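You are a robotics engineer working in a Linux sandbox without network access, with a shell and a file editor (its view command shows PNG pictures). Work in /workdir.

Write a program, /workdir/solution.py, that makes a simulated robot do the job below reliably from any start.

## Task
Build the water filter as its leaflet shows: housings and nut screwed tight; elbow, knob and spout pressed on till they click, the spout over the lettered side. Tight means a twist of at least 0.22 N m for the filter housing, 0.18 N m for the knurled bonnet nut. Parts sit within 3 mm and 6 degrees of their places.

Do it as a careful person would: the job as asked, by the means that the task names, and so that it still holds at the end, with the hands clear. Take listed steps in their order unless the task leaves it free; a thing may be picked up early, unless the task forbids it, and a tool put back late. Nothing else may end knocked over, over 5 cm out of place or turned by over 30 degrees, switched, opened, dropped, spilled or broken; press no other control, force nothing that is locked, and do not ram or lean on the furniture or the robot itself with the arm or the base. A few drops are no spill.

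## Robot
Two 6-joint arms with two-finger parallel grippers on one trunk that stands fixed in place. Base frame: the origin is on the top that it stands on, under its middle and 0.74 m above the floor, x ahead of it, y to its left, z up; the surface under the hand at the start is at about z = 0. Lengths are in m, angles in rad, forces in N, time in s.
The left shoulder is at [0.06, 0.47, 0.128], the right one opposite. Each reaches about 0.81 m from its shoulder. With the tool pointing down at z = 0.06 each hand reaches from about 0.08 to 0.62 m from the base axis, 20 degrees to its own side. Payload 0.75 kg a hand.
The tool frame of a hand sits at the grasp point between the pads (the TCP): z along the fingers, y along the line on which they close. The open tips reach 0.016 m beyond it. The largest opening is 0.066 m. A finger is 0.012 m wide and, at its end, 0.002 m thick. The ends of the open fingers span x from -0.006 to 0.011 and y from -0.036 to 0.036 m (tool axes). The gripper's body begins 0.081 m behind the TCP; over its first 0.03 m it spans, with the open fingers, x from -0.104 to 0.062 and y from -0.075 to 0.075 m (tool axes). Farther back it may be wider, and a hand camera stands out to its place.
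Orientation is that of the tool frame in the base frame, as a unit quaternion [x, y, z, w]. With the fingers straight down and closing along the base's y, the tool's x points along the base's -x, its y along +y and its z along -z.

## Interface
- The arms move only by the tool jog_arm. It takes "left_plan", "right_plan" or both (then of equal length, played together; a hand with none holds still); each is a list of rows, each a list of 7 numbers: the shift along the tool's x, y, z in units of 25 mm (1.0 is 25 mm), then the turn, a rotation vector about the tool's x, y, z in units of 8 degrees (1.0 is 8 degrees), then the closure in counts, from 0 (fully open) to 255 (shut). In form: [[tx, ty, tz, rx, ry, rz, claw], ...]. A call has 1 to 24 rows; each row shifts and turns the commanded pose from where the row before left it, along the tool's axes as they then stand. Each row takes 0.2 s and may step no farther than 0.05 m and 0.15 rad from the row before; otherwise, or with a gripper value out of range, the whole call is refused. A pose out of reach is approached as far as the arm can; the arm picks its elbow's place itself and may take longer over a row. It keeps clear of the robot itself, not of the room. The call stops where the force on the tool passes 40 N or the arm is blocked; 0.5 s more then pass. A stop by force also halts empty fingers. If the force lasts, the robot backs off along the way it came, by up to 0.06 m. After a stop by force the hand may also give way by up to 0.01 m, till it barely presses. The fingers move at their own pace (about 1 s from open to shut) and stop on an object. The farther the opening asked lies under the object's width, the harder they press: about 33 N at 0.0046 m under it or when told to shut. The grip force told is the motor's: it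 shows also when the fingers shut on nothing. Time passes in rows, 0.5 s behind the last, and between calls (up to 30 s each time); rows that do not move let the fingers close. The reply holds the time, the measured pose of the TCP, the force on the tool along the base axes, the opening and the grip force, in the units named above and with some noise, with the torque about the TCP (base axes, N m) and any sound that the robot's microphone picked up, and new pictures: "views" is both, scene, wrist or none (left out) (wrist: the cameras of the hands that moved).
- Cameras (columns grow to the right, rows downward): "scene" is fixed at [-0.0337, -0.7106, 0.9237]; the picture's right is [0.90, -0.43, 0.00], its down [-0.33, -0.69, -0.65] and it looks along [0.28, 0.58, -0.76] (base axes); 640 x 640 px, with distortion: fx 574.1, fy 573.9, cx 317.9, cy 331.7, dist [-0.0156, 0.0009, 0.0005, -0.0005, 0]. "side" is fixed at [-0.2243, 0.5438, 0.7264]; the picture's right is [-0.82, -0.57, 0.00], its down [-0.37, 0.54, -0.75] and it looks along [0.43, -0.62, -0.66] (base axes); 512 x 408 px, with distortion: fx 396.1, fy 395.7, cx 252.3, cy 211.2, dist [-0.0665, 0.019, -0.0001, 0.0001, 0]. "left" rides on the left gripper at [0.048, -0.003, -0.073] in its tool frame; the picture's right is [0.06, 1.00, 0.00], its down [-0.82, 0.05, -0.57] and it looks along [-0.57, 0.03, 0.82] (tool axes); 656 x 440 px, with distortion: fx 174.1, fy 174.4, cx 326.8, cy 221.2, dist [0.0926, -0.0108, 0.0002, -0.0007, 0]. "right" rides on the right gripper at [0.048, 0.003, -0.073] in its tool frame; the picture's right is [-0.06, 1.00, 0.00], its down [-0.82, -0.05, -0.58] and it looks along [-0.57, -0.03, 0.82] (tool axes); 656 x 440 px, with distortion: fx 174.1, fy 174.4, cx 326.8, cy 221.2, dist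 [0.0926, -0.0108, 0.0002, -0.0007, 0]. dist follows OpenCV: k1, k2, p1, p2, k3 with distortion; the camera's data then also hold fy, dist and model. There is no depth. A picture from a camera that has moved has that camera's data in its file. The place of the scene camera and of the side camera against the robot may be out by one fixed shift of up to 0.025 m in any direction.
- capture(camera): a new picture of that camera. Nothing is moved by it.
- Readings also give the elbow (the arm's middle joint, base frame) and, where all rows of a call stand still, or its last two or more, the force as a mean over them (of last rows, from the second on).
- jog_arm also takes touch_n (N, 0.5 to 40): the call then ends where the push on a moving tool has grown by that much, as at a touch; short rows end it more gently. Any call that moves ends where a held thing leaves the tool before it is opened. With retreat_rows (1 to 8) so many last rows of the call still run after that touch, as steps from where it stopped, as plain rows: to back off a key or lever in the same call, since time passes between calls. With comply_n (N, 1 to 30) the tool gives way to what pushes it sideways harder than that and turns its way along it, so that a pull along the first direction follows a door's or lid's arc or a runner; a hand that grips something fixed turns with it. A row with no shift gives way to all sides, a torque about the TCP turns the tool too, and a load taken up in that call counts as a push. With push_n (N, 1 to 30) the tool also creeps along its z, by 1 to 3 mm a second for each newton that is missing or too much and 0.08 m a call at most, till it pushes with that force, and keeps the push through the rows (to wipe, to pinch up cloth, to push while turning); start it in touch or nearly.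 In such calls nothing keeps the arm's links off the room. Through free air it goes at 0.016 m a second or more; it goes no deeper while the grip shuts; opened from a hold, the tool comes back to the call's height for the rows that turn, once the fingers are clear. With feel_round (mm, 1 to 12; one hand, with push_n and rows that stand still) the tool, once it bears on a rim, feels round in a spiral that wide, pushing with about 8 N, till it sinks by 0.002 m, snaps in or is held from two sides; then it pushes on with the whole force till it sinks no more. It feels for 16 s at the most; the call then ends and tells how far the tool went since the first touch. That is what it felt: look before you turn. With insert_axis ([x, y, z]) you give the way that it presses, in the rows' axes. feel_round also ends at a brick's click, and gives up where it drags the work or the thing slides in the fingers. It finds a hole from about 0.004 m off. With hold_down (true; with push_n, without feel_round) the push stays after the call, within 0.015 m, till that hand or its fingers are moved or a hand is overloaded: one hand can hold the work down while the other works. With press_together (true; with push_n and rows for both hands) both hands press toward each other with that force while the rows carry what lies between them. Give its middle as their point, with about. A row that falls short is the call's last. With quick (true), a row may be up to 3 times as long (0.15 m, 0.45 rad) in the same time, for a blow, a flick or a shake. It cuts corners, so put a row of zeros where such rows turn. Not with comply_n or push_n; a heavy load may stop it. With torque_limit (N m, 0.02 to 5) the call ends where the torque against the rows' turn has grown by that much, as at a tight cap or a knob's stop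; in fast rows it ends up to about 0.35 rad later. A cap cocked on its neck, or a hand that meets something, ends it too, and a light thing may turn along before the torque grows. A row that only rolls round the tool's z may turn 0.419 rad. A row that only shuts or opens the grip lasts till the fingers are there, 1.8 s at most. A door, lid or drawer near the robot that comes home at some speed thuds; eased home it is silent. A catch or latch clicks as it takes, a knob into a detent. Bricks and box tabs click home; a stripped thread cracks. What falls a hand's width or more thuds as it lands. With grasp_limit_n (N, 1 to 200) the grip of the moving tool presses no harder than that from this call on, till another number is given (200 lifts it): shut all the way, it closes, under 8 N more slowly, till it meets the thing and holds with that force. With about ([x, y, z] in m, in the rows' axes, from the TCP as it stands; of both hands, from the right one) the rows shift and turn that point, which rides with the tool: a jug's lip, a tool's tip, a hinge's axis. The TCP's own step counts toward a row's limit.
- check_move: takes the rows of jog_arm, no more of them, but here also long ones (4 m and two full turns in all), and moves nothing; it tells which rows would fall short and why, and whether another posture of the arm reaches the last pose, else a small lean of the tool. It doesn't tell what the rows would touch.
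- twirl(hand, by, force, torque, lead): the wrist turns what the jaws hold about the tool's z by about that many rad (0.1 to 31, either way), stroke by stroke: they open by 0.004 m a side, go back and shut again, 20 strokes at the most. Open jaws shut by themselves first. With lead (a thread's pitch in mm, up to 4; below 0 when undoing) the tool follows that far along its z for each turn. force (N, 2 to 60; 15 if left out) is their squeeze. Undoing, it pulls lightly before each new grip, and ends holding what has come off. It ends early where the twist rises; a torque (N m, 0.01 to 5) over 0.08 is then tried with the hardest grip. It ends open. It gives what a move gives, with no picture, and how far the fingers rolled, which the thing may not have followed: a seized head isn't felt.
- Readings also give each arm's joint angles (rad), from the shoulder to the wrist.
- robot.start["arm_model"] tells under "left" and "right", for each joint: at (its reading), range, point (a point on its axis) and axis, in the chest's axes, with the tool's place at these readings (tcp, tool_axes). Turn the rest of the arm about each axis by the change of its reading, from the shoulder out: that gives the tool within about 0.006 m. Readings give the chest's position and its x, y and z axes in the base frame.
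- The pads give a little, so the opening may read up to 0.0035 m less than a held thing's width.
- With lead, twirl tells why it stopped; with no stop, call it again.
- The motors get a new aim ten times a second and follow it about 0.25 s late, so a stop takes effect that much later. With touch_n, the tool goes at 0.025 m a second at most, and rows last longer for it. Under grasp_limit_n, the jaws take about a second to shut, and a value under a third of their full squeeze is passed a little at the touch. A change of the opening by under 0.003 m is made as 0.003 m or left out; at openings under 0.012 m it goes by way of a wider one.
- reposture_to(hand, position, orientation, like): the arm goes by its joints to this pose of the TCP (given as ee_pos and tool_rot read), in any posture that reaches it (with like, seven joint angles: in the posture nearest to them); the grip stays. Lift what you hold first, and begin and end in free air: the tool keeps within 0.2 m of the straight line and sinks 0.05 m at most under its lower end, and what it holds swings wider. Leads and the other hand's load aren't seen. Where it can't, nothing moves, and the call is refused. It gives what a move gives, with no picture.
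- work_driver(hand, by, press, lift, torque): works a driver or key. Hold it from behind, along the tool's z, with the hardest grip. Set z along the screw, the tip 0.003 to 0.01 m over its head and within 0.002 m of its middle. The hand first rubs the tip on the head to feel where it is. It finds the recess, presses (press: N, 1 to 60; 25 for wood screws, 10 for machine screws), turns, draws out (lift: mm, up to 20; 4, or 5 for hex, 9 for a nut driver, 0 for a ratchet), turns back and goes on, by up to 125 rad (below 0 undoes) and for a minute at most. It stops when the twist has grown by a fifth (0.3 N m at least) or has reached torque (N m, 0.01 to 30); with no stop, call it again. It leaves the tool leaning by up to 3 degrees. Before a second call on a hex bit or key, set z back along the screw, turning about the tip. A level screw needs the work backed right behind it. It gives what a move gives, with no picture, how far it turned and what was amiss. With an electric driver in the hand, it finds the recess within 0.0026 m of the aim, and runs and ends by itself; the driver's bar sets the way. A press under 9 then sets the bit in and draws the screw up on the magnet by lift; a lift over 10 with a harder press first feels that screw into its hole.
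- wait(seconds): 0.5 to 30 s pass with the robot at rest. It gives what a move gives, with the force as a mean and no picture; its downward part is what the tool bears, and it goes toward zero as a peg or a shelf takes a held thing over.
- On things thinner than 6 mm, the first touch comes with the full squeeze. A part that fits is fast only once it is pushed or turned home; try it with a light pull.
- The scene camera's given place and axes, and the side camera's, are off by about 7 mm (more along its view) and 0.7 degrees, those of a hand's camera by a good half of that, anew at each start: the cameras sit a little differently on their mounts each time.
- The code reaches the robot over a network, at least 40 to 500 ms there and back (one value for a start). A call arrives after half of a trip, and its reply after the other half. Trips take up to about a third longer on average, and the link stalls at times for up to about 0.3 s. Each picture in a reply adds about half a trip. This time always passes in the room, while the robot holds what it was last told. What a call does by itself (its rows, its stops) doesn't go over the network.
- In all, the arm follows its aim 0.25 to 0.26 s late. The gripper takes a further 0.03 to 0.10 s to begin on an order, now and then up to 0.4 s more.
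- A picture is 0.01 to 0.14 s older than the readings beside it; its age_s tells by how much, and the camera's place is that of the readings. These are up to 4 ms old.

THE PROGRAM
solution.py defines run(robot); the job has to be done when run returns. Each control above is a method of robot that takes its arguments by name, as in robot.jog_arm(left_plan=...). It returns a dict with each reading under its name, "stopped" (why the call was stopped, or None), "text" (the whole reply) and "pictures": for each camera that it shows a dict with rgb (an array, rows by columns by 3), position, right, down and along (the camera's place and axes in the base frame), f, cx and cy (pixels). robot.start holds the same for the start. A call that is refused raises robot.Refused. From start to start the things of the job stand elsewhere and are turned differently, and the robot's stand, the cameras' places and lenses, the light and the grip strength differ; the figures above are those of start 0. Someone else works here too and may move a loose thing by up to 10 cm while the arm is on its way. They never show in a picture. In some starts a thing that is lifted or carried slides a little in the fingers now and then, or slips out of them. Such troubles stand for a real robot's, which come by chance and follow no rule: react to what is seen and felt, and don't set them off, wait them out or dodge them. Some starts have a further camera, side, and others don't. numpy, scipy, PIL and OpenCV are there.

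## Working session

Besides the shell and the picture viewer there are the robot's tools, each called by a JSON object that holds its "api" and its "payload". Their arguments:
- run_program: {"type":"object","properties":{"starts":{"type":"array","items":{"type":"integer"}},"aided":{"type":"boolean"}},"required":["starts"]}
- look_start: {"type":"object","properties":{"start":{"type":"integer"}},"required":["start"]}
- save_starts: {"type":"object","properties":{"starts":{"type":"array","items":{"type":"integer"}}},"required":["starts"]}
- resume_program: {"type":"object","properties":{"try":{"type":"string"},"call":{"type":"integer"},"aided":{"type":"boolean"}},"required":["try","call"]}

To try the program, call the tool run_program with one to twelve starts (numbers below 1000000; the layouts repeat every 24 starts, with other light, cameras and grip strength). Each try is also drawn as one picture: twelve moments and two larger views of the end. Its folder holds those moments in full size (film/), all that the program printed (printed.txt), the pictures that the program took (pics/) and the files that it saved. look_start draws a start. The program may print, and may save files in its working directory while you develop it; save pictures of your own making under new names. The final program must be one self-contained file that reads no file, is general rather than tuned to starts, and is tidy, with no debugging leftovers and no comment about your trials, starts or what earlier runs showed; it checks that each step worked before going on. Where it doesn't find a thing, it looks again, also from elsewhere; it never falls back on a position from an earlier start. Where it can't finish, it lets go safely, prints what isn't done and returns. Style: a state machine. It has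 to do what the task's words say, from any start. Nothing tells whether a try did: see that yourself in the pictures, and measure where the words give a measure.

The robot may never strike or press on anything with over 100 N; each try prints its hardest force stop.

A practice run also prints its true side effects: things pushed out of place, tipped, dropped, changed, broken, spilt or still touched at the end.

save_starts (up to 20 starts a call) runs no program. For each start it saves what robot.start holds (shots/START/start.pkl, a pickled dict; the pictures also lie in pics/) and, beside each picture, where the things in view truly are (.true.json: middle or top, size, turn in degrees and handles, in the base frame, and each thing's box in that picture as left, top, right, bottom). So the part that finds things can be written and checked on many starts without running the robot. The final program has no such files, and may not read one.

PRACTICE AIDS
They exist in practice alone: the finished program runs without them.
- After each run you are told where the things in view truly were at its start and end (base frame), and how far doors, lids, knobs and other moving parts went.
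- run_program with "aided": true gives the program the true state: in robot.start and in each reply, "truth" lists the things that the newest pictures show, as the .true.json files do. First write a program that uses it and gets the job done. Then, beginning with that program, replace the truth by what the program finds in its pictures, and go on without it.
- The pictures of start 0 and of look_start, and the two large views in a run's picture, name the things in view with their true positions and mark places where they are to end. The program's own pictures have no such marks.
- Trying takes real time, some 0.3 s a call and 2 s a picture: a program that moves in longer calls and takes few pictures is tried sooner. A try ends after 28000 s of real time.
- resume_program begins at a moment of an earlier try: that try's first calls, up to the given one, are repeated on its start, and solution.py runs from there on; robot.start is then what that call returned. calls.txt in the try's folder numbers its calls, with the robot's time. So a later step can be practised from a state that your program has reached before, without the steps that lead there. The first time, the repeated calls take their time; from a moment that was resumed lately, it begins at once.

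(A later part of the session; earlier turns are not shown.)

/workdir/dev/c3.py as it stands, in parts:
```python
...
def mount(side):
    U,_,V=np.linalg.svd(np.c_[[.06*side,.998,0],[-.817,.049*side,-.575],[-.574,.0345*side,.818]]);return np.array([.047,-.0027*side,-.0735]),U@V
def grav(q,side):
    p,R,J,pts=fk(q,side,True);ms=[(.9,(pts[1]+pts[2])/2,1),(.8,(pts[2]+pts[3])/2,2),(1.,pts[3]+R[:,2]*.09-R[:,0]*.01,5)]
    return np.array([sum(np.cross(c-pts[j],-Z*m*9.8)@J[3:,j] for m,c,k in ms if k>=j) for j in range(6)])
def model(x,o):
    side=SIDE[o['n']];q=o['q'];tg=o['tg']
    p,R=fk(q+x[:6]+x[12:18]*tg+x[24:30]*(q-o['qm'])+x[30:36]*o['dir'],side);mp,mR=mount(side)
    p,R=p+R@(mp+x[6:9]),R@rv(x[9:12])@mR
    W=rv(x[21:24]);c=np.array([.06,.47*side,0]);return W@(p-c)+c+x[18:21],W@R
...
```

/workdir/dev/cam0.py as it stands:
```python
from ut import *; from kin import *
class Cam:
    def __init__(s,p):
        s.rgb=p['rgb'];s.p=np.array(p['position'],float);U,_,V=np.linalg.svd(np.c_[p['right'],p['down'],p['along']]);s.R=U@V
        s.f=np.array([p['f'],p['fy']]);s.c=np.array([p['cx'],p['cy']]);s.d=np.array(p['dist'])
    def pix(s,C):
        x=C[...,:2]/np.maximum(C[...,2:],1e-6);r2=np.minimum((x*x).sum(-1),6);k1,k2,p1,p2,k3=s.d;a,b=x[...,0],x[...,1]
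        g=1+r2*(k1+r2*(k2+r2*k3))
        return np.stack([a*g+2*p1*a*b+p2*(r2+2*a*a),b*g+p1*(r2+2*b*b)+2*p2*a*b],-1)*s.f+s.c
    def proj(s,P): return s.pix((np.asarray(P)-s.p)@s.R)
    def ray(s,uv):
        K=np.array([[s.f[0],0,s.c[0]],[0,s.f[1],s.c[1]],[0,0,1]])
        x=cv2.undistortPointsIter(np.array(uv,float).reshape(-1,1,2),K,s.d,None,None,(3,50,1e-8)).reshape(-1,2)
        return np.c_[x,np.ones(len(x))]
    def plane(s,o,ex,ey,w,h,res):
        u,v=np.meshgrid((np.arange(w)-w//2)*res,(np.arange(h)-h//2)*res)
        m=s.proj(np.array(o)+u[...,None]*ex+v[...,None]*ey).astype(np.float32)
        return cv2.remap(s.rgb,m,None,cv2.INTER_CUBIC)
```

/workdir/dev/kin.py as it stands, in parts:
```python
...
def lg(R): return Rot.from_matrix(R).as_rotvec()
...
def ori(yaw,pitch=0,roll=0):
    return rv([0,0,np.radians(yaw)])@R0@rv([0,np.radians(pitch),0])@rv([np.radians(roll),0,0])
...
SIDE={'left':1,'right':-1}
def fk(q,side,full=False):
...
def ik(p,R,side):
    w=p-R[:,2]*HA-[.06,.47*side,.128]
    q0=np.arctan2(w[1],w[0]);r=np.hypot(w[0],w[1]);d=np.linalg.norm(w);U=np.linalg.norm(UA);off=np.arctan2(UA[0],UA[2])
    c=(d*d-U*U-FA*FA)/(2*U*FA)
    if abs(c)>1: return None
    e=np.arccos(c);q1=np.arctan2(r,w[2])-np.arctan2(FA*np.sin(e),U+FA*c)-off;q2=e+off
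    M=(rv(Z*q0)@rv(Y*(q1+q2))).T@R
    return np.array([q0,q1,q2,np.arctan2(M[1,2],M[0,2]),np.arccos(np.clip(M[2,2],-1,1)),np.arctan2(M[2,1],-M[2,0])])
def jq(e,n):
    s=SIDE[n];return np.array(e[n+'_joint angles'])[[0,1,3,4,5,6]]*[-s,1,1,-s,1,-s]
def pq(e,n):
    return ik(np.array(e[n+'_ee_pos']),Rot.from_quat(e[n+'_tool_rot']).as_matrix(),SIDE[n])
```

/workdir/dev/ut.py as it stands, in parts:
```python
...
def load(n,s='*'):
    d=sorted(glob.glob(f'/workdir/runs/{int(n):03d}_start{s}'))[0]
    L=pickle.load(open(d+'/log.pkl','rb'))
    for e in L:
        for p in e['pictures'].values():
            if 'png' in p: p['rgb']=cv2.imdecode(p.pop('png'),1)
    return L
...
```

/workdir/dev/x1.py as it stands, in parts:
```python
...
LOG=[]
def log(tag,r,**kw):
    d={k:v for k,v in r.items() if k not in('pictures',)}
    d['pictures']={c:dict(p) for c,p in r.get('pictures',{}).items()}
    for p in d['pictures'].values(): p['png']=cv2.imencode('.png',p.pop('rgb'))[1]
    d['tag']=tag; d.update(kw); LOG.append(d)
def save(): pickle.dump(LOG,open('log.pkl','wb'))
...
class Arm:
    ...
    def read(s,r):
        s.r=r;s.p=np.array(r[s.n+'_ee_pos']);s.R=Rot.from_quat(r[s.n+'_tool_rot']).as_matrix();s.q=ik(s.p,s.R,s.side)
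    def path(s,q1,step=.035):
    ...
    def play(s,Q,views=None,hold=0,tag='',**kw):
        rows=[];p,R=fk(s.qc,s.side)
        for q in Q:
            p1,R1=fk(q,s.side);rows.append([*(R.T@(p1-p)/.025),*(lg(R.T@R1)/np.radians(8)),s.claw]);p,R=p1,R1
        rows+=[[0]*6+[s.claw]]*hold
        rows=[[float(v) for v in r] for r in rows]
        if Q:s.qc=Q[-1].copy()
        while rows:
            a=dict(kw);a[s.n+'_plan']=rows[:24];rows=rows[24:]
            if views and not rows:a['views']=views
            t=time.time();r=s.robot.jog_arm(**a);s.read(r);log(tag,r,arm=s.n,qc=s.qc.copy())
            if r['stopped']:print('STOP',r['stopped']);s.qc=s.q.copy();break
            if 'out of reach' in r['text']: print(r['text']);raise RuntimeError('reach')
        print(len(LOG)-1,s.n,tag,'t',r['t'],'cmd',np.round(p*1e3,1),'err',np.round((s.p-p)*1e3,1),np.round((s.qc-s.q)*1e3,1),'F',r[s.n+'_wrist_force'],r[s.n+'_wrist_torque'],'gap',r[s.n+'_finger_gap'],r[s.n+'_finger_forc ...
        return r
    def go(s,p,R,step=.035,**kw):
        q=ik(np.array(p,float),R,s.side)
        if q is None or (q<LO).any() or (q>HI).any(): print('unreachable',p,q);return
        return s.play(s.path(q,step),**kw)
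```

View /workdir/view/a.png

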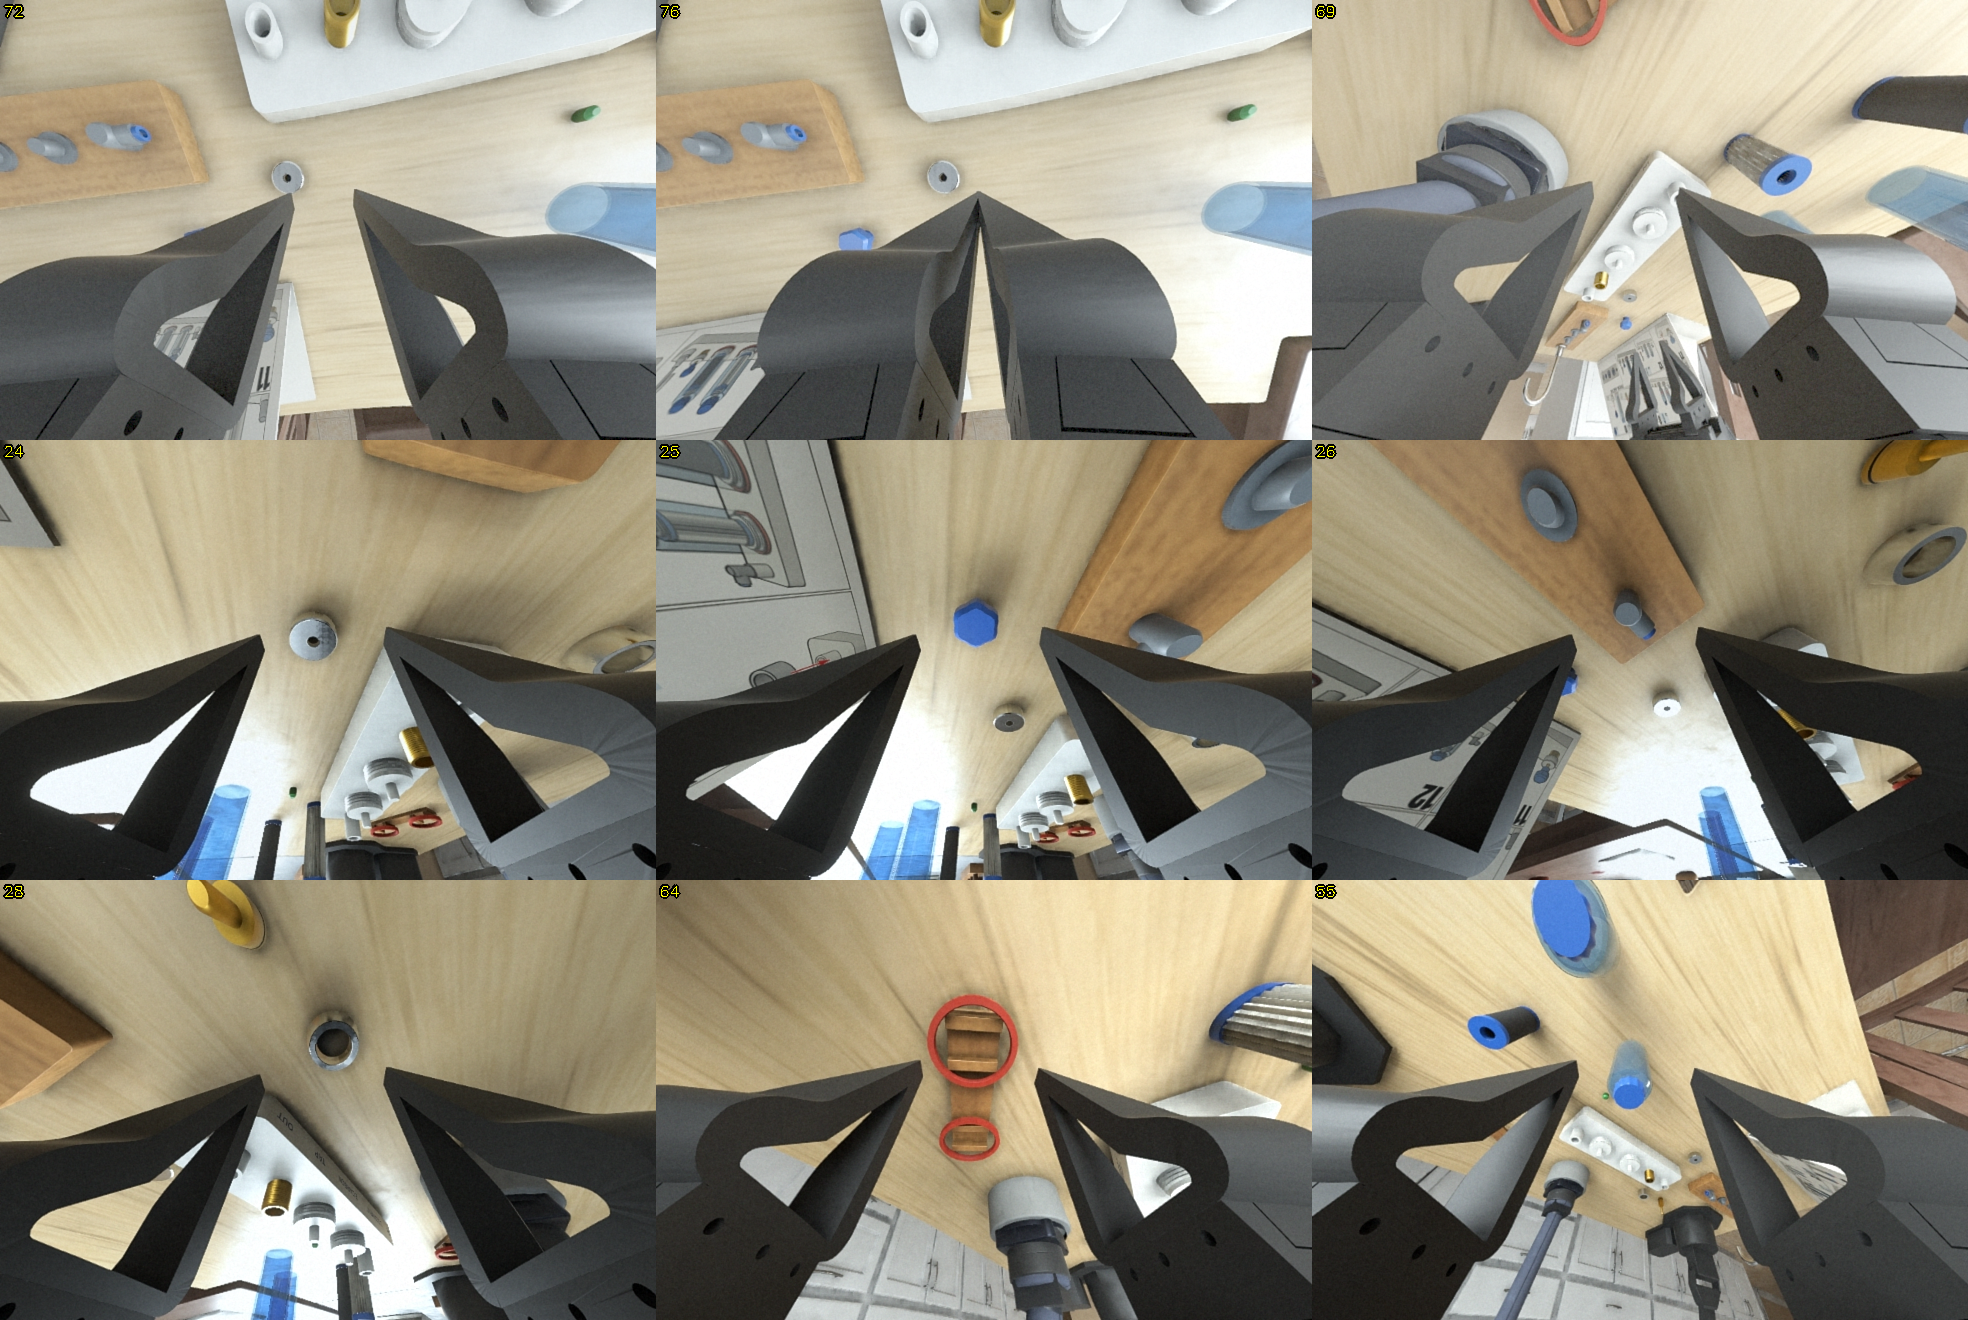

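```bash
cd /workdir/dev; export OMP_NUM_THREADS=1 OPENBLAS_NUM_THREADS=1; python3 - <<'E'
src=open('c3.py').read().split('import sys')[0];exec(src)
L=load(5,72)
for e in L[67:]: print(e['left_joint angles'],e['left_ee_pos'],e['left_tool_rot'],e['left_elbow'],(np.round(e['pictures']['left']['position'],4).tolist(),e['pictures']['left']['along'].tolist()) if 'left' in e['pictures'] else '')
for st in(48,72):
  O=pickle.load(open(f'poses{st}.pkl','rb'))
  for n in('right','left'):
    D=[o for o in O if o['n']==n];s=SIDE[n]
    M=np.array([np.r_[R.T@(o['p0']-p),lg(R.T@o['R0']@mount(s)[1].T)] for o in D for p,R in[fk(pq(o['e'],n),s)]]);print('mount by pose',M.mean(0)*1e3,M.std(0)*1e3)
    M2=np.array([np.r_[R.T@(o['p0']-p),lg(R.T@o['R0']@mount(s)[1].T)] for o in D for p,R in[fk(jq(o['e'],n),s)]]);print('mount by joints',M2.mean(0)*1e3,M2.std(0)*1e3)
    def cq(o):
        R=o['R0']@mount(s)[1].T;return ik(o['p0']-R@mount(s)[0],R,s)
    for nm,f in(('pose',lambda o:pq(o['e'],n)),('joint',lambda o:jq(o['e'],n)),('cam',cq)):
        for o in D:
            o['q']=f(o);o['tg']=grav(o['q'],s);o['qm']=0;o['dir']=0
            o['W']=np.linalg.cholesky(np.linalg.inv(4*np.linalg.inv(o['H'])+np.diag([.0005**2]*3+[.002**2]*3))).T
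        sg=(1,1,0,0)
        S=np.r_[[.05]*6,[.008]*3,[.008]*3,np.array([0,.01,.01,.03,.03,.03])*sg[0],[.0005,.0005,.0005,0,0,.005]+np.array([.01]*6)*sg[1],[.02*sg[2]]*6,[.01*sg[3]]*6];k=S>0
        def X_(u):x=np.zeros(len(S));x[k]=u*S[k];return x
        def err(x):return np.array([np.r_[p-o['p'],lg(R@o['R'].T)] for o in D for p,R in[model(x,o)]])
        r=least_squares(lambda u:np.r_[np.concatenate([o['W']@e for o,e in zip(D,err(X_(u)))]),u],np.zeros(k.sum()),loss='soft_l1',f_scale=2,max_nfev=12);x=X_(r.x)
        print(st,n,nm,'cost %.1f'%r.cost,np.round(np.median(abs(err(x)),0)*1480,2).tolist())
E
```

```text
[1.471, 0.066, 0.0, 1.761, -0.014, 1.312, 0.428] [0.0995, 0.1019, 0.1481] [0.5, 0.866, 0.003, 0.007] [0.0678, 0.3911, 0.4228] ([0.0728, 0.1419, 0.2218], [0.3269, -0.4819, -0.813])
[1.471, 0.066, 0.0, 1.761, -0.014, 1.312, 0.428] [0.0995, 0.1019, 0.1481] [0.5, 0.866, 0.003, 0.007] [0.0678, 0.3911, 0.4228] 
[1.471, 0.07, 0.0, 1.756, -0.014, 1.318, 0.428] [0.0995, 0.1015, 0.1481] [0.5, 0.866, 0.005, 0.006] [0.068, 0.39, 0.423] ([0.0726, 0.1411, 0.2219], [0.3269, -0.4787, -0.8149])
[1.471, 0.07, 0.0, 1.756, -0.014, 1.318, 0.428] [0.0995, 0.1015, 0.1481] [0.5, 0.866, 0.005, 0.006] [0.068, 0.39, 0.423] 
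[1.47, 0.07, 0.0, 1.756, -0.009, 1.318, 0.422] [0.0995, 0.1014, 0.1481] [0.501, 0.866, 0.003, 0.004] [0.068, 0.39, 0.423] ([0.0733, 0.141, 0.2222], [0.3223, -0.4795, -0.8162])
[1.47, 0.07, 0.0, 1.756, -0.009, 1.318, 0.422] [0.0995, 0.1014, 0.1481] [0.501, 0.866, 0.003, 0.004] [0.068, 0.39, 0.423] 
[1.47, 0.07, 0.0, 1.756, -0.012, 1.318, 0.422] [0.1, 0.1015, 0.1481] [0.501, 0.866, 0.004, 0.004] [0.068, 0.39, 0.423] ([0.0734, 0.1412, 0.2221], [0.3243, -0.4795, -0.8154])
[1.47, 0.07, 0.0, 1.756, -0.012, 1.318, 0.422] [0.1, 0.1015, 0.1481] [0.501, 0.866, 0.004, 0.004] [0.068, 0.39, 0.423] 
[1.468, 0.07, 0.0, 1.756, -0.007, 1.318, 0.419] [0.0993, 0.1014, 0.1481] [0.501, 0.865, 0.003, 0.002] [0.068, 0.39, 0.423] ([0.073, 0.141, 0.222], [0.3198, -0.4801, -0.8168])
[1.468, 0.07, 0.0, 1.756, -0.007, 1.318, 0.419] [0.0993, 0.1014, 0.1481] [0.501, 0.865, 0.003, 0.002] [0.068, 0.39, 0.423] 
mount by pose [ 46.6   2.8 -73.2  -0.6   0.2  -1.3] [0.1 0.1 0.2 0.9 1.  0.8]
mount by joints [ 46.6   2.9 -73.2  -1.   -0.6  -0.4] [0.2 0.2 0.3 0.8 0.8 0.8]
48 right pose cost 25.1 [0.67, 0.42, 0.5, 1.87, 3.34, 1.65]
48 right joint cost 31.4 [0.83, 0.35, 0.58, 1.81, 3.74, 1.32]
48 right cam cost 23.0 [0.59, 0.41, 0.45, 1.76, 3.24, 1.45]
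mount by pose [ 47.1  -2.6 -74.2   0.5   0.3  -0.9] [0.2 0.1 0.2 0.9 0.8 0.6]
mount by joints [ 47.1  -2.6 -74.2   0.6  -0.5  -1.6] [0.2 0.2 0.3 0.8 1.1 0.8]
48 left pose cost 28.7 [1.15, 0.76, 0.77, 2.79, 5.93, 1.51]
48 left joint cost 30.2 [0.98, 0.7, 0.8, 2.44, 6.07, 1.36]
48 left cam cost 25.9 [1.2, 0.75, 0.5, 2.45, 5.4, 0.88]
mount by pose [ 46.7   2.9 -73.2  -0.4  -0.3   1.2] [0.2 0.2 0.1 0.7 1.3 0.9]
mount by joints [ 46.6   2.9 -73.2  -0.3  -0.9   1.6] [0.3 0.2 0.2 1.  1.2 0.8]
72 right pose cost 22.6 [0.73, 0.45, 0.39, 1.81, 3.28, 1.78]
72 right joint cost 23.7 [0.75, 0.35, 0.45, 1.15, 3.51, 1.28]
72 right cam cost 18.0 [0.8, 0.47, 0.41, 1.25, 3.41, 1.24]
mount by pose [ 47.1  -2.6 -74.2   0.5  -0.1   1.6] [0.2 0.2 0.1 1.2 1.  0.8]
mount by joints [ 47.   -2.6 -74.2   0.5  -1.2   0.5] [0.2 0.2 0.3 0.9 0.9 0.7]
72 left pose cost 38.7 [1.43, 0.48, 0.78, 2.42, 8.13, 1.13]
72 left joint cost 40.0 [1.3, 0.6, 0.83, 3.19, 7.43, 1.66]
72 left cam cost 34.5 [1.28, 0.58, 0.73, 2.9, 7.54, 0.83]
```

```bash
cd /workdir; python3 - <<'E'
s=open('dev/kin.py').read()
s=s.replace("    return np.array([q0,q1,q2,np.arctan2(M[1,2],M[0,2]),np.arccos(np.clip(M[2,2],-1,1)),np.arctan2(M[2,1],-M[2,0])])","    g=1 if M[0,2]>=0 else -1\n    return np.array([q0,q1,q2,np.arctan2(g*M[1,2],g*M[0,2]),g*np.arccos(np.clip(M[2,2],-1,1)),np.arctan2(g*M[2,1],-g*M[2,0])])")
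open('dev/kin.py','w').write(s)
s=open('dev/x1.py').read()
s=s.replace("        print(len(LOG)-1,","        note(len(LOG)-1,").replace("LOG=[]","LOG=[];NF=open('notes.txt','w')\nnp.set_printoptions(suppress=True,linewidth=200)\ndef note(*a): print(*a,file=NF,flush=True)")
s+='''
    def sync(s,p,R):
        q=ik(np.array(p,float),R,s.side)
        r=s.robot.reposture_to(hand=s.n,position=[float(v) for v in p],orientation=Rot.from_matrix(R).as_quat().tolist());s.read(r);s.qc=q;log('sync',r,arm=s.n,qc=q)
        note('sync',np.round((s.qc-s.q)*1e3,1))
        s.lag=np.array([4,10.5,8.5,4,4,3.5])*1e-3*np.array([[-1],[1]])
    def tq(s,p,R): return ik(np.array(p,float)-SH[s.n],R,s.side)-OFF[s.n]
    def true(s): 
        p,R=fk(s.q+OFF[s.n],s.side);return p+SH[s.n],R
    def to(s,p,R,step=.035,**kw):
        q=s.tq(p,R);Q=s.path(q,step);d=np.diff([s.q]+Q,axis=0);u=np.clip(d/.004,-1,1)
        return s.play([a+s.lag.mean(0)+b*(s.lag[1]-s.lag[0])/2 for a,b in zip(Q,u)],**kw)
    def servo(s,p,R,tol=.0004,n=6):
        qt=s.tq(p,R);J=fk(qt,s.side,True)[2];lev=np.maximum(np.linalg.norm(J[:3],axis=0),.03);errs=[]
        for i in range(n+1):
            e=qt-s.q;errs.append(round(float(np.linalg.norm(J[:3]@e)*1e3),2))
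            if errs[-1]<tol*1e3 or i==n:break
            q0=s.q.copy();qc=np.where(abs(e)*lev>.0002,qt+np.where(e>0,s.lag[1],s.lag[0]),s.qc);s.play([qc],hold=1,tag='servo')
            m=s.q-q0
            for j in range(6):
                if abs(e[j])*lev[j]>.0002:
                    k=int(e[j]>0);s.lag[k,j]+=.6*(qc[j]-s.q[j]-s.lag[k,j])
        note('SERVO',errs,np.round(s.lag*1e3,1).tolist())
OFF={'right':np.array([-11,-12.5,6,24.2,-5.5,55.6])*1e-3,'left':np.array([-18.6,-2.7,-1.8,28.8,-16.5,-37.8])*1e-3}
SH={'right':np.array([-.002,0,0]),'left':np.zeros(3)}
'''
open('dev/x1.py','w').write(s)
E
cat dev/kin.py dev/x1.py - > solution.py <<'E'
def jmove(A,q1,**kw):
    n=int(np.ceil(abs(q1-A.qc).max()/.05))+1
    return A.play([A.qc+(q1-A.qc)*(i+1)/n for i in range(n)],**kw)
def run(robot):
    log('start',robot.start)
    L=Arm(robot,'left');R=Arm(robot,'right')
    rng=np.random.default_rng(0)
    try:
        L.sync([.25,.2,.27],ori(0));R.sync([.25,-.2,.22],ori(0))
        p=np.array([.17,-.13,.12]);R.to(p,ori(60))
        for i in range(10): R.servo(p+rng.normal(0,.0015,3),ori(60),tol=.0002)
        R.claw=255;R.to([.2,-.1,.052],ori(60));R.servo([.2,-.1,.052],ori(60))
        for z in list(range(50,30,-2))+list(range(32,52,3)): 
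            q=R.tq([.2,-.1,z/1e3],ori(60));R.play([q],hold=3,tag='press%d'%z,views='wrist' if z in(50,40,32) else None)
        R.to([.2,-.1,.15],ori(60));R.claw=0
        S=np.array([.33,-.02,.17])
        for H,V,parts in((L,R,[('valve',.259,.093,.021,-120,.012),('gasket',.05,.231,.026,-122,.058),('sed',.209,.158,.085,-90,.034),('housing',.351,.112,.132,-120,.036)]),
                         (R,L,[('elbow',.228,-.3175,.048,90,.018),('stopper',.23,-.378,.043,90,.014),('core',.079,-.281,.048,70,.008),('collar',.067,-.216,.02,70,.036),('nut',.275,-.189,.018,90,.034),('knob',.333,-.296,.028,100,.031),('spout',.2325,-.482,.1,90,.012)])):
            vy=np.degrees(np.arctan2(S[1]-.47*V.side,S[0]-.06));d=np.array([np.cos(np.radians(vy)),np.sin(np.radians(vy)),0])
            H.to([.25,.22*H.side,.3],ori(-70*H.side))
            V.go(S-d*.17+Z*.08,ori(vy));qv=V.qc.copy();qb=ik(S-d*.12+Z*.04,ori(vy,-80),V.side);jmove(V,qb)
            for name,x,y,z,yaw,w in parts:
                H.claw=int(max(0,255*(1-(w+.016)/.066)));up=.32 if name=='housing' else .27
                H.to([x,y,.22],ori(yaw));H.to([x,y,z+.03],ori(yaw));H.servo([x,y,z+.03],ori(yaw),n=2);H.play([],hold=1,views='wrist',tag=name+' above')
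                H.to([x,y,z],ori(yaw),step=.008);H.servo([x,y,z],ori(yaw),n=3);H.play([],hold=1,views='wrist',tag=name+' at')
                H.claw=255;H.play([],hold=2,views='wrist',tag=name+' shut',grasp_limit_n=4 if name=='gasket' else 20)
                H.to([x,y,z+.03],ori(yaw),step=.008,views='wrist',hold=1,tag=name+' lifted');H.to([x,y,up],ori(yaw))
                hy=-90*H.side+80*H.side
                h={'housing':.125,'sed':.08,'spout':.08}.get(name,.02)
                H.to([*S[:2],up],ori(hy));H.to(S+Z*h,ori(hy),views='wrist',hold=1,tag=name+' held')
                V.go(S-d*.035-Z*.015,ori(vy,-80),views='wrist',hold=2,tag=name+' shown')
                V.go(S-d*.035+Z*.05,ori(vy,-80),views='wrist',hold=2,tag=name+' side')
                V.play(V.path(qb))
                H.to([*S[:2],up],ori(hy));H.to([x,y,up],ori(yaw));H.to([x,y,z+.03],ori(yaw));H.servo([x,y,z+.03],ori(yaw),n=2);H.to([x,y,z+.001],ori(yaw),step=.006)
                H.claw=int(max(0,255*(1-(w+.016)/.066)));H.play([],hold=2);H.to([x,y,.22],ori(yaw))
            jmove(V,qv)
    finally: save()
E
```

```text
(no output)
```

{"api": "run_program", "payload": {"starts": [0], "aided": true}}

```text
start 0: the program crashed; ended at 125 s after 105 calls; force stops 1, the hardest at 45 N; side effects: filter check is still touched; picture: runs/006_start0/film.png
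truly, at the start (base frame, m): filter base middle [0.171, -0.049, 0.028], turned -89.0 degrees; green check valve middle [0.259, 0.093, 0.006], turned -91.0 degrees; red gasket middle [0.05, 0.231, 0.014], turned -122.0 degrees; pleated sediment cartridge middle [0.209, 0.158, 0.043], turned -92.0 degrees; cartridge stopper middle [0.23, -0.378, 0.024], turned -88.0 degrees; red gasket middle [0.001, 0.153, 0.014], turned -122.0 degrees; carbon cartridge middle [0.28, 0.258, 0.043], turned -109.0 degrees; cartridge stopper middle [0.232, -0.428, 0.024], turned -88.0 degrees; brass valve core middle [0.079, -0.281, 0.023], turned -123.0 degrees; spout collar middle [0.067, -0.216, 0.008], turned -100.0 degrees; inlet elbow middle [0.228, -0.31, 0.029], turned -88.0 degrees; filter housing middle [0.351, 0.112, 0.065], turned -89.0 degrees; filter housing middle [0.419, 0.234, 0.065], turned -118.0 degrees; knurled bonnet nut middle [0.275, -0.189, 0.007], turned -106.0 degrees; blue tap knob middle [0.333, -0.296, 0.012], turned -80.0 degrees; gooseneck spout middle [0.212, -0.483, 0.072], turned -88.0 degrees
truly, at the end (base frame, m): filter base middle [0.171, -0.049, 0.028], turned -89.0 degrees; green check valve middle [0.257, 0.094, 0.038], turned -90.0 degrees; red gasket middle [0.05, 0.231, 0.014], turned -122.0 degrees; pleated sediment cartridge middle [0.209, 0.158, 0.043], turned -92.0 degrees; cartridge stopper middle [0.23, -0.378, 0.024], turned -88.0 degrees; red gasket middle [0.001, 0.153, 0.014], turned -122.0 degrees; carbon cartridge middle [0.28, 0.258, 0.043], turned -109.0 degrees; cartridge stopper middle [0.232, -0.428, 0.024], turned -88.0 degrees; brass valve core middle [0.079, -0.281, 0.023], turned -123.0 degrees; spout collar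 middle [0.067, -0.216, 0.008], turned -100.0 degrees; inlet elbow middle [0.228, -0.31, 0.029], turned -88.0 degrees; filter housing middle [0.351, 0.112, 0.065], turned -89.0 degrees; filter housing middle [0.419, 0.234, 0.065], turned -118.0 degrees; knurled bonnet nut middle [0.275, -0.189, 0.007], turned -106.0 degrees; blue tap knob middle [0.333, -0.296, 0.012], turned -80.0 degrees; gooseneck spout middle [0.212, -0.483, 0.072], turned -88.0 degrees
STOP stopped in row 3 (right hand): the force on the tool passed its limit at 45 N (the readings are from after the stop); the commanded pose is now the measured one
Traceback (most recent call last):
  File "solution.py", line 132, in run
    H.to([x,y,z+.03],ori(yaw),step=.008,views='wrist',hold=1,tag=name+' lifted');H.to([x,y,up],ori(yaw))
                                                                                 ~~~~^^^^^^^^^^^^^^^^^^^
  File "solution.py", line 92, in to
    return s.play([a+s.lag.mean(0)+b*(s.lag[1]-s.lag[0])/2 for a,b in zip(Q,u)],**kw)
           ~~~~~~^^^^^^^^^^^^^^^^^^^^^^^^^^^^^^^^^^^^^^^^^^^^^^^^^^^^^^^^^^^^^^^^^^^^
  File "solution.py", line 72, in play
    t=time.time();r=s.robot.jog_arm(**a);s.read(r);log(tag,r,arm=s.n,qc=s.qc.copy())
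                    ~~~~~~~~~~~~~~~^^^^^
Refused: row 1 steps farther than a row can; nothing moved
```

```bash
cd /workdir; grep -E "sync|SERVO|press|valve" runs/006_start0/notes.txt | tr -s ' ' | cut -c1-175; grep " servo" runs/006_start0/notes.txt | tr -s ' ' | sed 's/.*cmd//; s/F .*//' | head -12
```

```text
sync [ 4.6 -20.1 -1.8 -1.6 -1.3 2.4]
sync [ 3.2 -22.9 2.2 3. -4.2 7. ]
SERVO [9.06, 6.3, 2.63, 4.37, 6.59, 0.47, 1.08] [[-3.9, -20.8, -13.7, -1.6, -3.9, -3.5], [4.3, 3.2, -1.2, 4.8, 2.5, 3.5]]
SERVO [0.93, 1.71, 0.85, 1.62, 1.52, 1.52, 0.77] [[-1.7, -25.5, -13.5, -6.1, -3.8, -3.5], [4.9, -1.5, 1.2, 3.0, 2.6, 5.5]]
SERVO [3.86, 1.53, 2.34, 1.11, 1.21, 0.42, 0.33] [[-1.0, -26.3, -11.1, -1.5, -3.9, -4.8], [4.3, -4.3, 0.5, 1.5, 2.2, 5.5]]
SERVO [4.92, 0.98, 1.43, 0.53, 0.55, 0.55, 0.55] [[-1.7, -23.5, -14.5, -3.1, -3.9, -4.8], [4.2, -2.2, -1.4, 2.0, 3.1, 9.0]]
SERVO [2.92, 0.63, 1.63, 0.8, 0.83, 1.22, 1.12] [[-1.9, -23.6, -15.4, -0.7, -1.2, -4.8], [3.4, -2.1, -2.7, 0.1, 4.2, 9.0]]
SERVO [3.61, 1.31, 0.97, 0.97, 1.23, 1.82, 1.78] [[-6.8, -22.9, -14.5, -0.5, 2.1, -3.9], [0.6, -3.7, -5.5, 1.5, 2.0, 9.0]]
SERVO [4.14, 0.2, 0.2, 0.2, 1.4, 0.58, 0.84] [[-7.1, -23.6, -9.5, -0.5, -2.2, -3.9], [0.6, -6.4, -1.9, 1.8, -2.0, 9.0]]
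SERVO [3.68, 2.29, 1.29, 0.81, 0.81, 0.39, 0.39] [[-2.3, -22.9, -12.9, -6.9, -2.3, -3.9], [7.5, -1.5, -1.6, 1.8, 2.4, 9.0]]
SERVO [2.3, 0.83, 0.79, 0.74, 0.59, 0.5, 1.47] [[-2.1, -22.6, -13.1, -1.0, 0.5, -3.9], [1.4, -4.2, -4.1, 0.4, 3.8, 9.0]]
SERVO [2.91, 2.31, 0.96, 0.59, 0.51, 0.51, 0.6] [[-4.4, -23.7, -13.8, -1.0, -0.9, -5.6], [1.2, 0.1, -5.5, 4.0, 3.1, 4.9]]
SERVO [1.93, 0.55, 0.57, 1.08, 1.41, 2.49, 0.36] [[-2.8, -27.4, -15.6, -3.9, -1.4, -5.6], [3.0, -0.2, -5.5, 1.3, 3.8, 5.5]]
71 right press50 t 72.4 cmd [201.9 -99.9 46.6] err [ 0.1 -1. -2.3] [ 1.2 -5.2 -1.1 0.1 -0.4 -3.3] F [0.6, 0.7, 5.2] [-0.21, 0.08, -0.02] gap 0.0 25.6
72 right press48 t 73.8 cmd [201.8 -99.9 44.6] err [ 0.2 -1.1 -0.7] [ 1.1 -3.9 3. 0.5 -8.7 -3.6] F [0.3, 1.5, 8.5] [-0.21, 0.08, -0.01] gap 0.0 25.6
73 right press46 t 75.2 cmd [201.8 -99.9 42.6] err [ 0.2 -1.1 1.2] [ 1.1 -0.7 5.5 0.5 -14.4 -3.6] F [1.3, 1.5, 14.2] [-0.28, 0.12, -0.02] gap 0.0 25.6
74 right press44 t 76.5 cmd [201.8 -99.9 40.6] err [ 0.2 -1.1 3.2] [ 1.3 4.3 5.6 0.1 -16.7 -2.2] F [0.8, 0.2, 17.2] [-0.35, 0.16, -0.01] gap 0.0 25.9
75 right press42 t 77.9 cmd [201.8 -99.9 38.6] err [ 0.2 -1.2 5.2] [ 1.6 9.6 5.3 -0.3 -18.8 -1.8] F [-1.1, -2.0, 20.0] [-0.38, 0.19, 0.0] gap 0.0 26.5
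76 right press40 t 79.3 cmd [201.8 -99.9 36.6] err [ 0.2 -1.2 7.2] [ 1. 13.9 6.4 1.1 -22.7 -4.2] F [-2.0, -3.6, 23.2] [-0.39, 0.22, -0.04] gap 0.0 25.3
77 right press38 t 80.8 cmd [201.7 -99.9 34.6] err [ 0.3 -1.3 9.2] [ 1.4 20.9 3.5 0.4 -21.1 -0.7] F [-1.6, -1.8, 26.5] [-0.61, 0.27, 0.0] gap 0.0 26.0
78 right press36 t 82.1 cmd [201.7 -99.9 32.6] err [ 0.3 -1.3 11.2] [ 2.2 25.1 4.9 -1.4 -25.4 1. ] F [-1.7, -5.0, 32.7] [-0.69, 0.34, -0.04] gap 0.0 25.9
79 right press34 t 83.5 cmd [ 201.7 -100. 30.6] err [ 0.3 -1.2 13.2] [ 2.2 28.6 7.2 -1.4 -31.3 1. ] F [-2.5, -4.6, 35.4] [-0.69, 0.42, 0.0] gap 0.0 26.0
80 right press32 t 84.5 cmd [ 201.7 -100. 28.6] err [-1.1 -0.3 15.4] [0. 0. 0. 0. 0. 0.] F [0.1, 1.4, -1.0] [0.27, 0.02, -0.07] gap 0.0 0.1
81 right press32 t 86.0 cmd [ 201.7 -100. 28.6] err [-0.7 0.5 15.4] [ -2.5 34. 7.6 0.7 -28.4 -4.9] F [-6.8, -13.5, 26.4] [-0.13, 0.0, 0.0] gap 0.0 0.6
82 right press35 t 87.5 cmd [201.7 -99.9 31.6] err [-0.7 0.4 12.4] [ -2.5 28.6 4.1 0.7 -19.5 -4.9] F [-6.2, -13.7, 19.7] [-0.19, 0.04, -0.05] gap 0.0 0.4
83 right press38 t 88.8 cmd [201.7 -99.9 34.6] err [-0.7 0.5 9.4] [ -2. 22.2 2.3 -0.8 -12.9 -3.5] F [-5.1, -12.3, 14.5] [0.12, -0.03, -0.05] gap 0.0 0.2
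84 right press41 t 90.2 cmd [201.8 -99.9 37.6] err [-0.8 0.5 6.4] [-2.8 16.3 -0.3 1. -5.6 -3.6] F [-3.0, -5.1, 8.5] [-0.06, 0.04, -0.06] gap 0.0 0.0
85 right press44 t 91.6 cmd [201.8 -99.9 40.6] err [-0.8 0. 3.4] [-1.9 10. -2.3 -0. -1.6 -1. ] F [-4.2, -7.4, 2.2] [0.29, -0.08, 0.01] gap 0.0 0.1
86 right press47 t 93.0 cmd [201.8 -99.9 43.6] err [-0.6 -2. 0.4] [-0.2 5.2 -6.7 1.2 -0.9 -1. ] F [-3.7, -7.9, -1.2] [0.32, -0.08, 0.0] gap 0.0 0.0
87 right press50 t 94.3 cmd [201.9 -99.9 46.6] err [-0.8 -2.3 -1.3] [ 0. -0.8 -4.1 0.5 -4.6 -0.1] F [-3.5, -6.6, -2.4] [0.31, -0.11, -0.05] gap 0.0 0.1
SERVO [11.06, 11.32, 4.98] [[-2.4, -30.7, -11.3, -4.0, -4.7, -3.5], [3.5, 10.5, 8.5, 4.0, 4.0, 3.5]]
97 left valve above t 115.7 cmd [261.2 91.1 62.6] err [ -2.8 6.7 -18. ] [ -1.1 -35.6 -10.8 -2. -4.6 -1.7] F [1.1, -0.8, -8.0] [-0.03, -0.08, -0.05] gap 0.0281 0.1
SERVO [4.84, 2.62, 1.51, 3.4] [[-2.4, -40.9, -7.5, -2.8, -4.0, -3.5], [4.7, 10.5, 6.6, 5.3, 4.0, 2.5]]
102 left valve at t 121.2 cmd [263. 97.8 33.2] err [ -3.8 1.6 -16.8] [ 3.4 -43.1 5.3 6.2 -3.3 0.3] F [6.2, -13.5, -3.6] [0.29, 0.26, 0.04] gap 0.0281 0.0
103 left valve shut t 123.1 cmd [263. 97.8 33.2] err [ -3.4 1.7 -16.7] [ 2.5 -43.2 5.9 6.1 -3.8 -0.6] F [5.5, -12.3, 0.4] [-0.01, 0.17, 0.09] gap 0.0108 17.8
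104 left valve lifted t 124.6 cmd [261.4 94.1 67.1] err [ -3. 5.6 -19.8] [ 0.5 -38.9 -12.3 -1.5 2.3 1.6] F [1.9, -3.3, -6.7] [0.02, -0.07, -0.01] gap 0.0108 17.3
 [ 175.6 -128.7 124.4] err [ -3.8 -3.1 -12. ] [ -6.9 -22.7 -14. -1.2 1.5 -1.8] 
 [ 175.6 -126. 128. ] err [ -2.8 -3.6 -12.4] [ -7.9 -25.6 -11.2 7.1 -4.1 -4. ] 
 [ 173.8 -131.8 123.8] err [-2.2 -1. -8.4] [ -8.2 -20.2 -4.6 6. -0.7 -6.4] 
 [ 175.4 -127.6 117.6] err [-1.9 -3.9 -5.7] [ -1.3 -1.7 -18.3 -0.8 6.6 -3.7] 
 [ 173.2 -125.9 130.3] err [ 0.2 -3.9 -11.9] [ 4.5 -23.1 -12.5 -1. 0.8 2.3] 
 [ 170.8 -128.3 126. ] err [ 1.3 -2.1 -7.8] [ 3.2 -19.9 -2.5 4. -3.8 2.1] 
 [ 175. -129.4 117.4] err [-1.1 -1.1 -1. ] [-0.2 0.7 -4.4 -3.4 0. 6.8] 
 [ 173.1 -126.5 129.2] err [ 0.4 -4.5 -11.4] [ 5.8 -19.7 -15.3 -1.6 2.6 6.8] 
 [ 171.5 -125.8 121.3] err [ 0.8 -4.1 -4.9] [ 4.7 -3.7 -12.8 1.7 1.1 6.3] 
 [ 171.8 -129.1 125.4] err [ 0.8 -0.8 -9. ] [ 5.5 -25.8 1. -5.1 -3. 4.3] 
 [ 172. -129.4 126.2] err [ 0.6 -0.5 -9.8] [ 5.5 -29.2 2.4 -6.9 -3.8 4.3] 
 [ 172.3 -129.8 127.1] err [ 0.7 -0.9 -8.6] [ 5.9 -24.6 1. -6.3 -4.1 2.2] 
```

```bash
cd /workdir; python3 - <<'E'
s=open('dev/x1.py').read()
s=s[:s.index("    def sync(")]+'''
    bias=np.zeros(6);dr=np.zeros(6)
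    def tq(s,p,R): return ik(np.array(p,float)-SH[s.n],R,s.side)-OFF[s.n]
    def true(s): 
        p,R=fk(s.q+OFF[s.n],s.side);return p+SH[s.n],R
    def to(s,p,R,step=.03,**kw):
        q=s.tq(p,R);qc=s.qc;s.qc=s.q;Q=s.path(q,step);s.qc=qc;d=np.diff([s.q]+Q,axis=0);u=np.clip(d/.002,-1,1)
        r=s.play([s.q+s.bias+u[0]*HW]+[a+s.bias+b*HW for a,b in zip(Q,u)],**kw)
        lag=s.qc-s.q;s.bias=np.where(abs(d[-1])>.004,s.bias+.8*(lag-u[-1]*HW-s.bias),np.clip(s.bias,lag-HW,lag+HW))
        note('TO',np.round((s.true()[0]-p)*1e3,1),np.round(d[-1]*1e3),np.round(lag*1e3,1),np.round(s.bias*1e3,1))
        LOG[-1].update(d=d[-1],qt=q)
        return r
    def servo(s,p,R,tol=.0003,n=6):
        errs=[]
        for i in range(n+1):
            e=(p-s.true()[0])[:2];errs.append(round(float(np.linalg.norm(e)*1e3),2))
            if errs[-1]<tol*1e3 or i==n:break
            J=fk(s.q,s.side,True)[2];d=np.zeros(6);d[3:5]=np.linalg.solve(J[:2,3:5],e)
            s.play([np.where(abs(d)>.0008,s.q+d+s.bias+np.sign(d)*HW,s.qc)],tag='servo')
            e=(p-s.true()[0])[:2];d2=np.zeros(6);d2[3:5]=np.linalg.solve(J[:2,3:5],e);s.bias=s.bias+np.where(abs(d)>.0008,.6*d2,0)
        note('SERVO',errs)
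HW=np.array([4,10.5,7,3,3,4])*1e-3
OFF={'right':np.array([-11,-12.5,6,24.2,-5.5,55.6])*1e-3,'left':np.array([-18.6,-2.7,-1.8,28.8,-16.5,-37.8])*1e-3}
SH={'right':np.array([-.002,0,0]),'left':np.zeros(3)}
'''
s=s.replace('<.145','<.125')
open('dev/x1.py','w').write(s)
r=open('solution.py').read();r=r[r.index('def jmove'):]
a=r.index("        L.sync(");b=r.index("        S=np.array")
r=r[:a]+'''        L.to([.25,.2,.27],ori(0));p=np.array([.17,-.13,.12]);R.to(p,ori(60))
        for j in(0,3,4):
            for d in [1]*8+[-1]*14+[1]*12:
                q=R.qc.copy();q[j]+=d*.0012;R.play([q],tag='j%d'%j)
        for i in range(6):
            g=p+rng.normal(0,.003,3);R.to(g+Z*.02,ori(60));R.to(g,ori(60),step=.005);R.servo(g,ori(60),tol=.0002);R.to(g-Z*.003,R.true()[1],step=.002)
        R.to([.2,-.1,.15],ori(60))
'''+r[b:]
r=r.replace("H.servo([x,y,z+.03],ori(yaw),n=2)","H.to([x,y,z+.02],ori(yaw),step=.005)")
open('solution.py','w').write(open('dev/kin.py').read()+s+r)
E
```

```text
(no output)
```

{"api": "run_program", "payload": {"starts": [0], "aided": true}}

```text
start 0: the program crashed; ended at 164 s after 171 calls; force stops 0; side effects: filter check is still touched; picture: runs/007_start0/film.png
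truly, at the start (base frame, m): filter base middle [0.171, -0.049, 0.028], turned -89.0 degrees; green check valve middle [0.259, 0.093, 0.006], turned -91.0 degrees; red gasket middle [0.05, 0.231, 0.014], turned -122.0 degrees; pleated sediment cartridge middle [0.209, 0.158, 0.043], turned -92.0 degrees; cartridge stopper middle [0.23, -0.378, 0.024], turned -88.0 degrees; red gasket middle [0.001, 0.153, 0.014], turned -122.0 degrees; carbon cartridge middle [0.28, 0.258, 0.043], turned -109.0 degrees; cartridge stopper middle [0.232, -0.428, 0.024], turned -88.0 degrees; brass valve core middle [0.079, -0.281, 0.023], turned -123.0 degrees; spout collar middle [0.067, -0.216, 0.008], turned -100.0 degrees; inlet elbow middle [0.228, -0.31, 0.029], turned -88.0 degrees; filter housing middle [0.351, 0.112, 0.065], turned -89.0 degrees; filter housing middle [0.419, 0.234, 0.065], turned -118.0 degrees; knurled bonnet nut middle [0.275, -0.189, 0.007], turned -106.0 degrees; blue tap knob middle [0.333, -0.296, 0.012], turned -80.0 degrees; gooseneck spout middle [0.212, -0.483, 0.072], turned -88.0 degrees
truly, at the end (base frame, m): filter base middle [0.171, -0.049, 0.028], turned -89.0 degrees; green check valve middle [0.26, 0.092, 0.256], turned -91.0 degrees; red gasket middle [0.05, 0.231, 0.014], turned -122.0 degrees; pleated sediment cartridge middle [0.209, 0.158, 0.043], turned -92.0 degrees; cartridge stopper middle [0.23, -0.378, 0.024], turned -88.0 degrees; red gasket middle [0.001, 0.153, 0.014], turned -122.0 degrees; carbon cartridge middle [0.28, 0.258, 0.043], turned -109.0 degrees; cartridge stopper middle [0.232, -0.428, 0.024], turned -88.0 degrees; brass valve core middle [0.079, -0.281, 0.023], turned -123.0 degrees; spout collar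 middle [0.067, -0.216, 0.008], turned -100.0 degrees; inlet elbow middle [0.228, -0.31, 0.029], turned -88.0 degrees; filter housing middle [0.351, 0.112, 0.065], turned -89.0 degrees; filter housing middle [0.419, 0.234, 0.065], turned -118.0 degrees; knurled bonnet nut middle [0.275, -0.189, 0.007], turned -106.0 degrees; blue tap knob middle [0.333, -0.296, 0.012], turned -80.0 degrees; gooseneck spout middle [0.212, -0.483, 0.072], turned -88.0 degrees
Traceback (most recent call last):
  File "solution.py", line 135, in run
    H.to([*S[:2],up],ori(hy));H.to(S+Z*h,ori(hy),views='wrist',hold=1,tag=name+' held')
    ~~~~^^^^^^^^^^^^^^^^^^^^^
  File "solution.py", line 88, in to
    q=s.tq(p,R);qc=s.qc;s.qc=s.q;Q=s.path(q,step);s.qc=qc;d=np.diff([s.q]+Q,axis=0);u=np.clip(d/.002,-1,1)
  File "solution.py", line 84, in tq
    def tq(s,p,R): return ik(np.array(p,float)-SH[s.n],R,s.side)-OFF[s.n]
                          ~~~~~~~~~~~~~~~~~~~~~~~~~~~~~~~~~~~~~~^~~~~~~~~
TypeError: unsupported operand type(s) for -: 'NoneType' and 'float'
```

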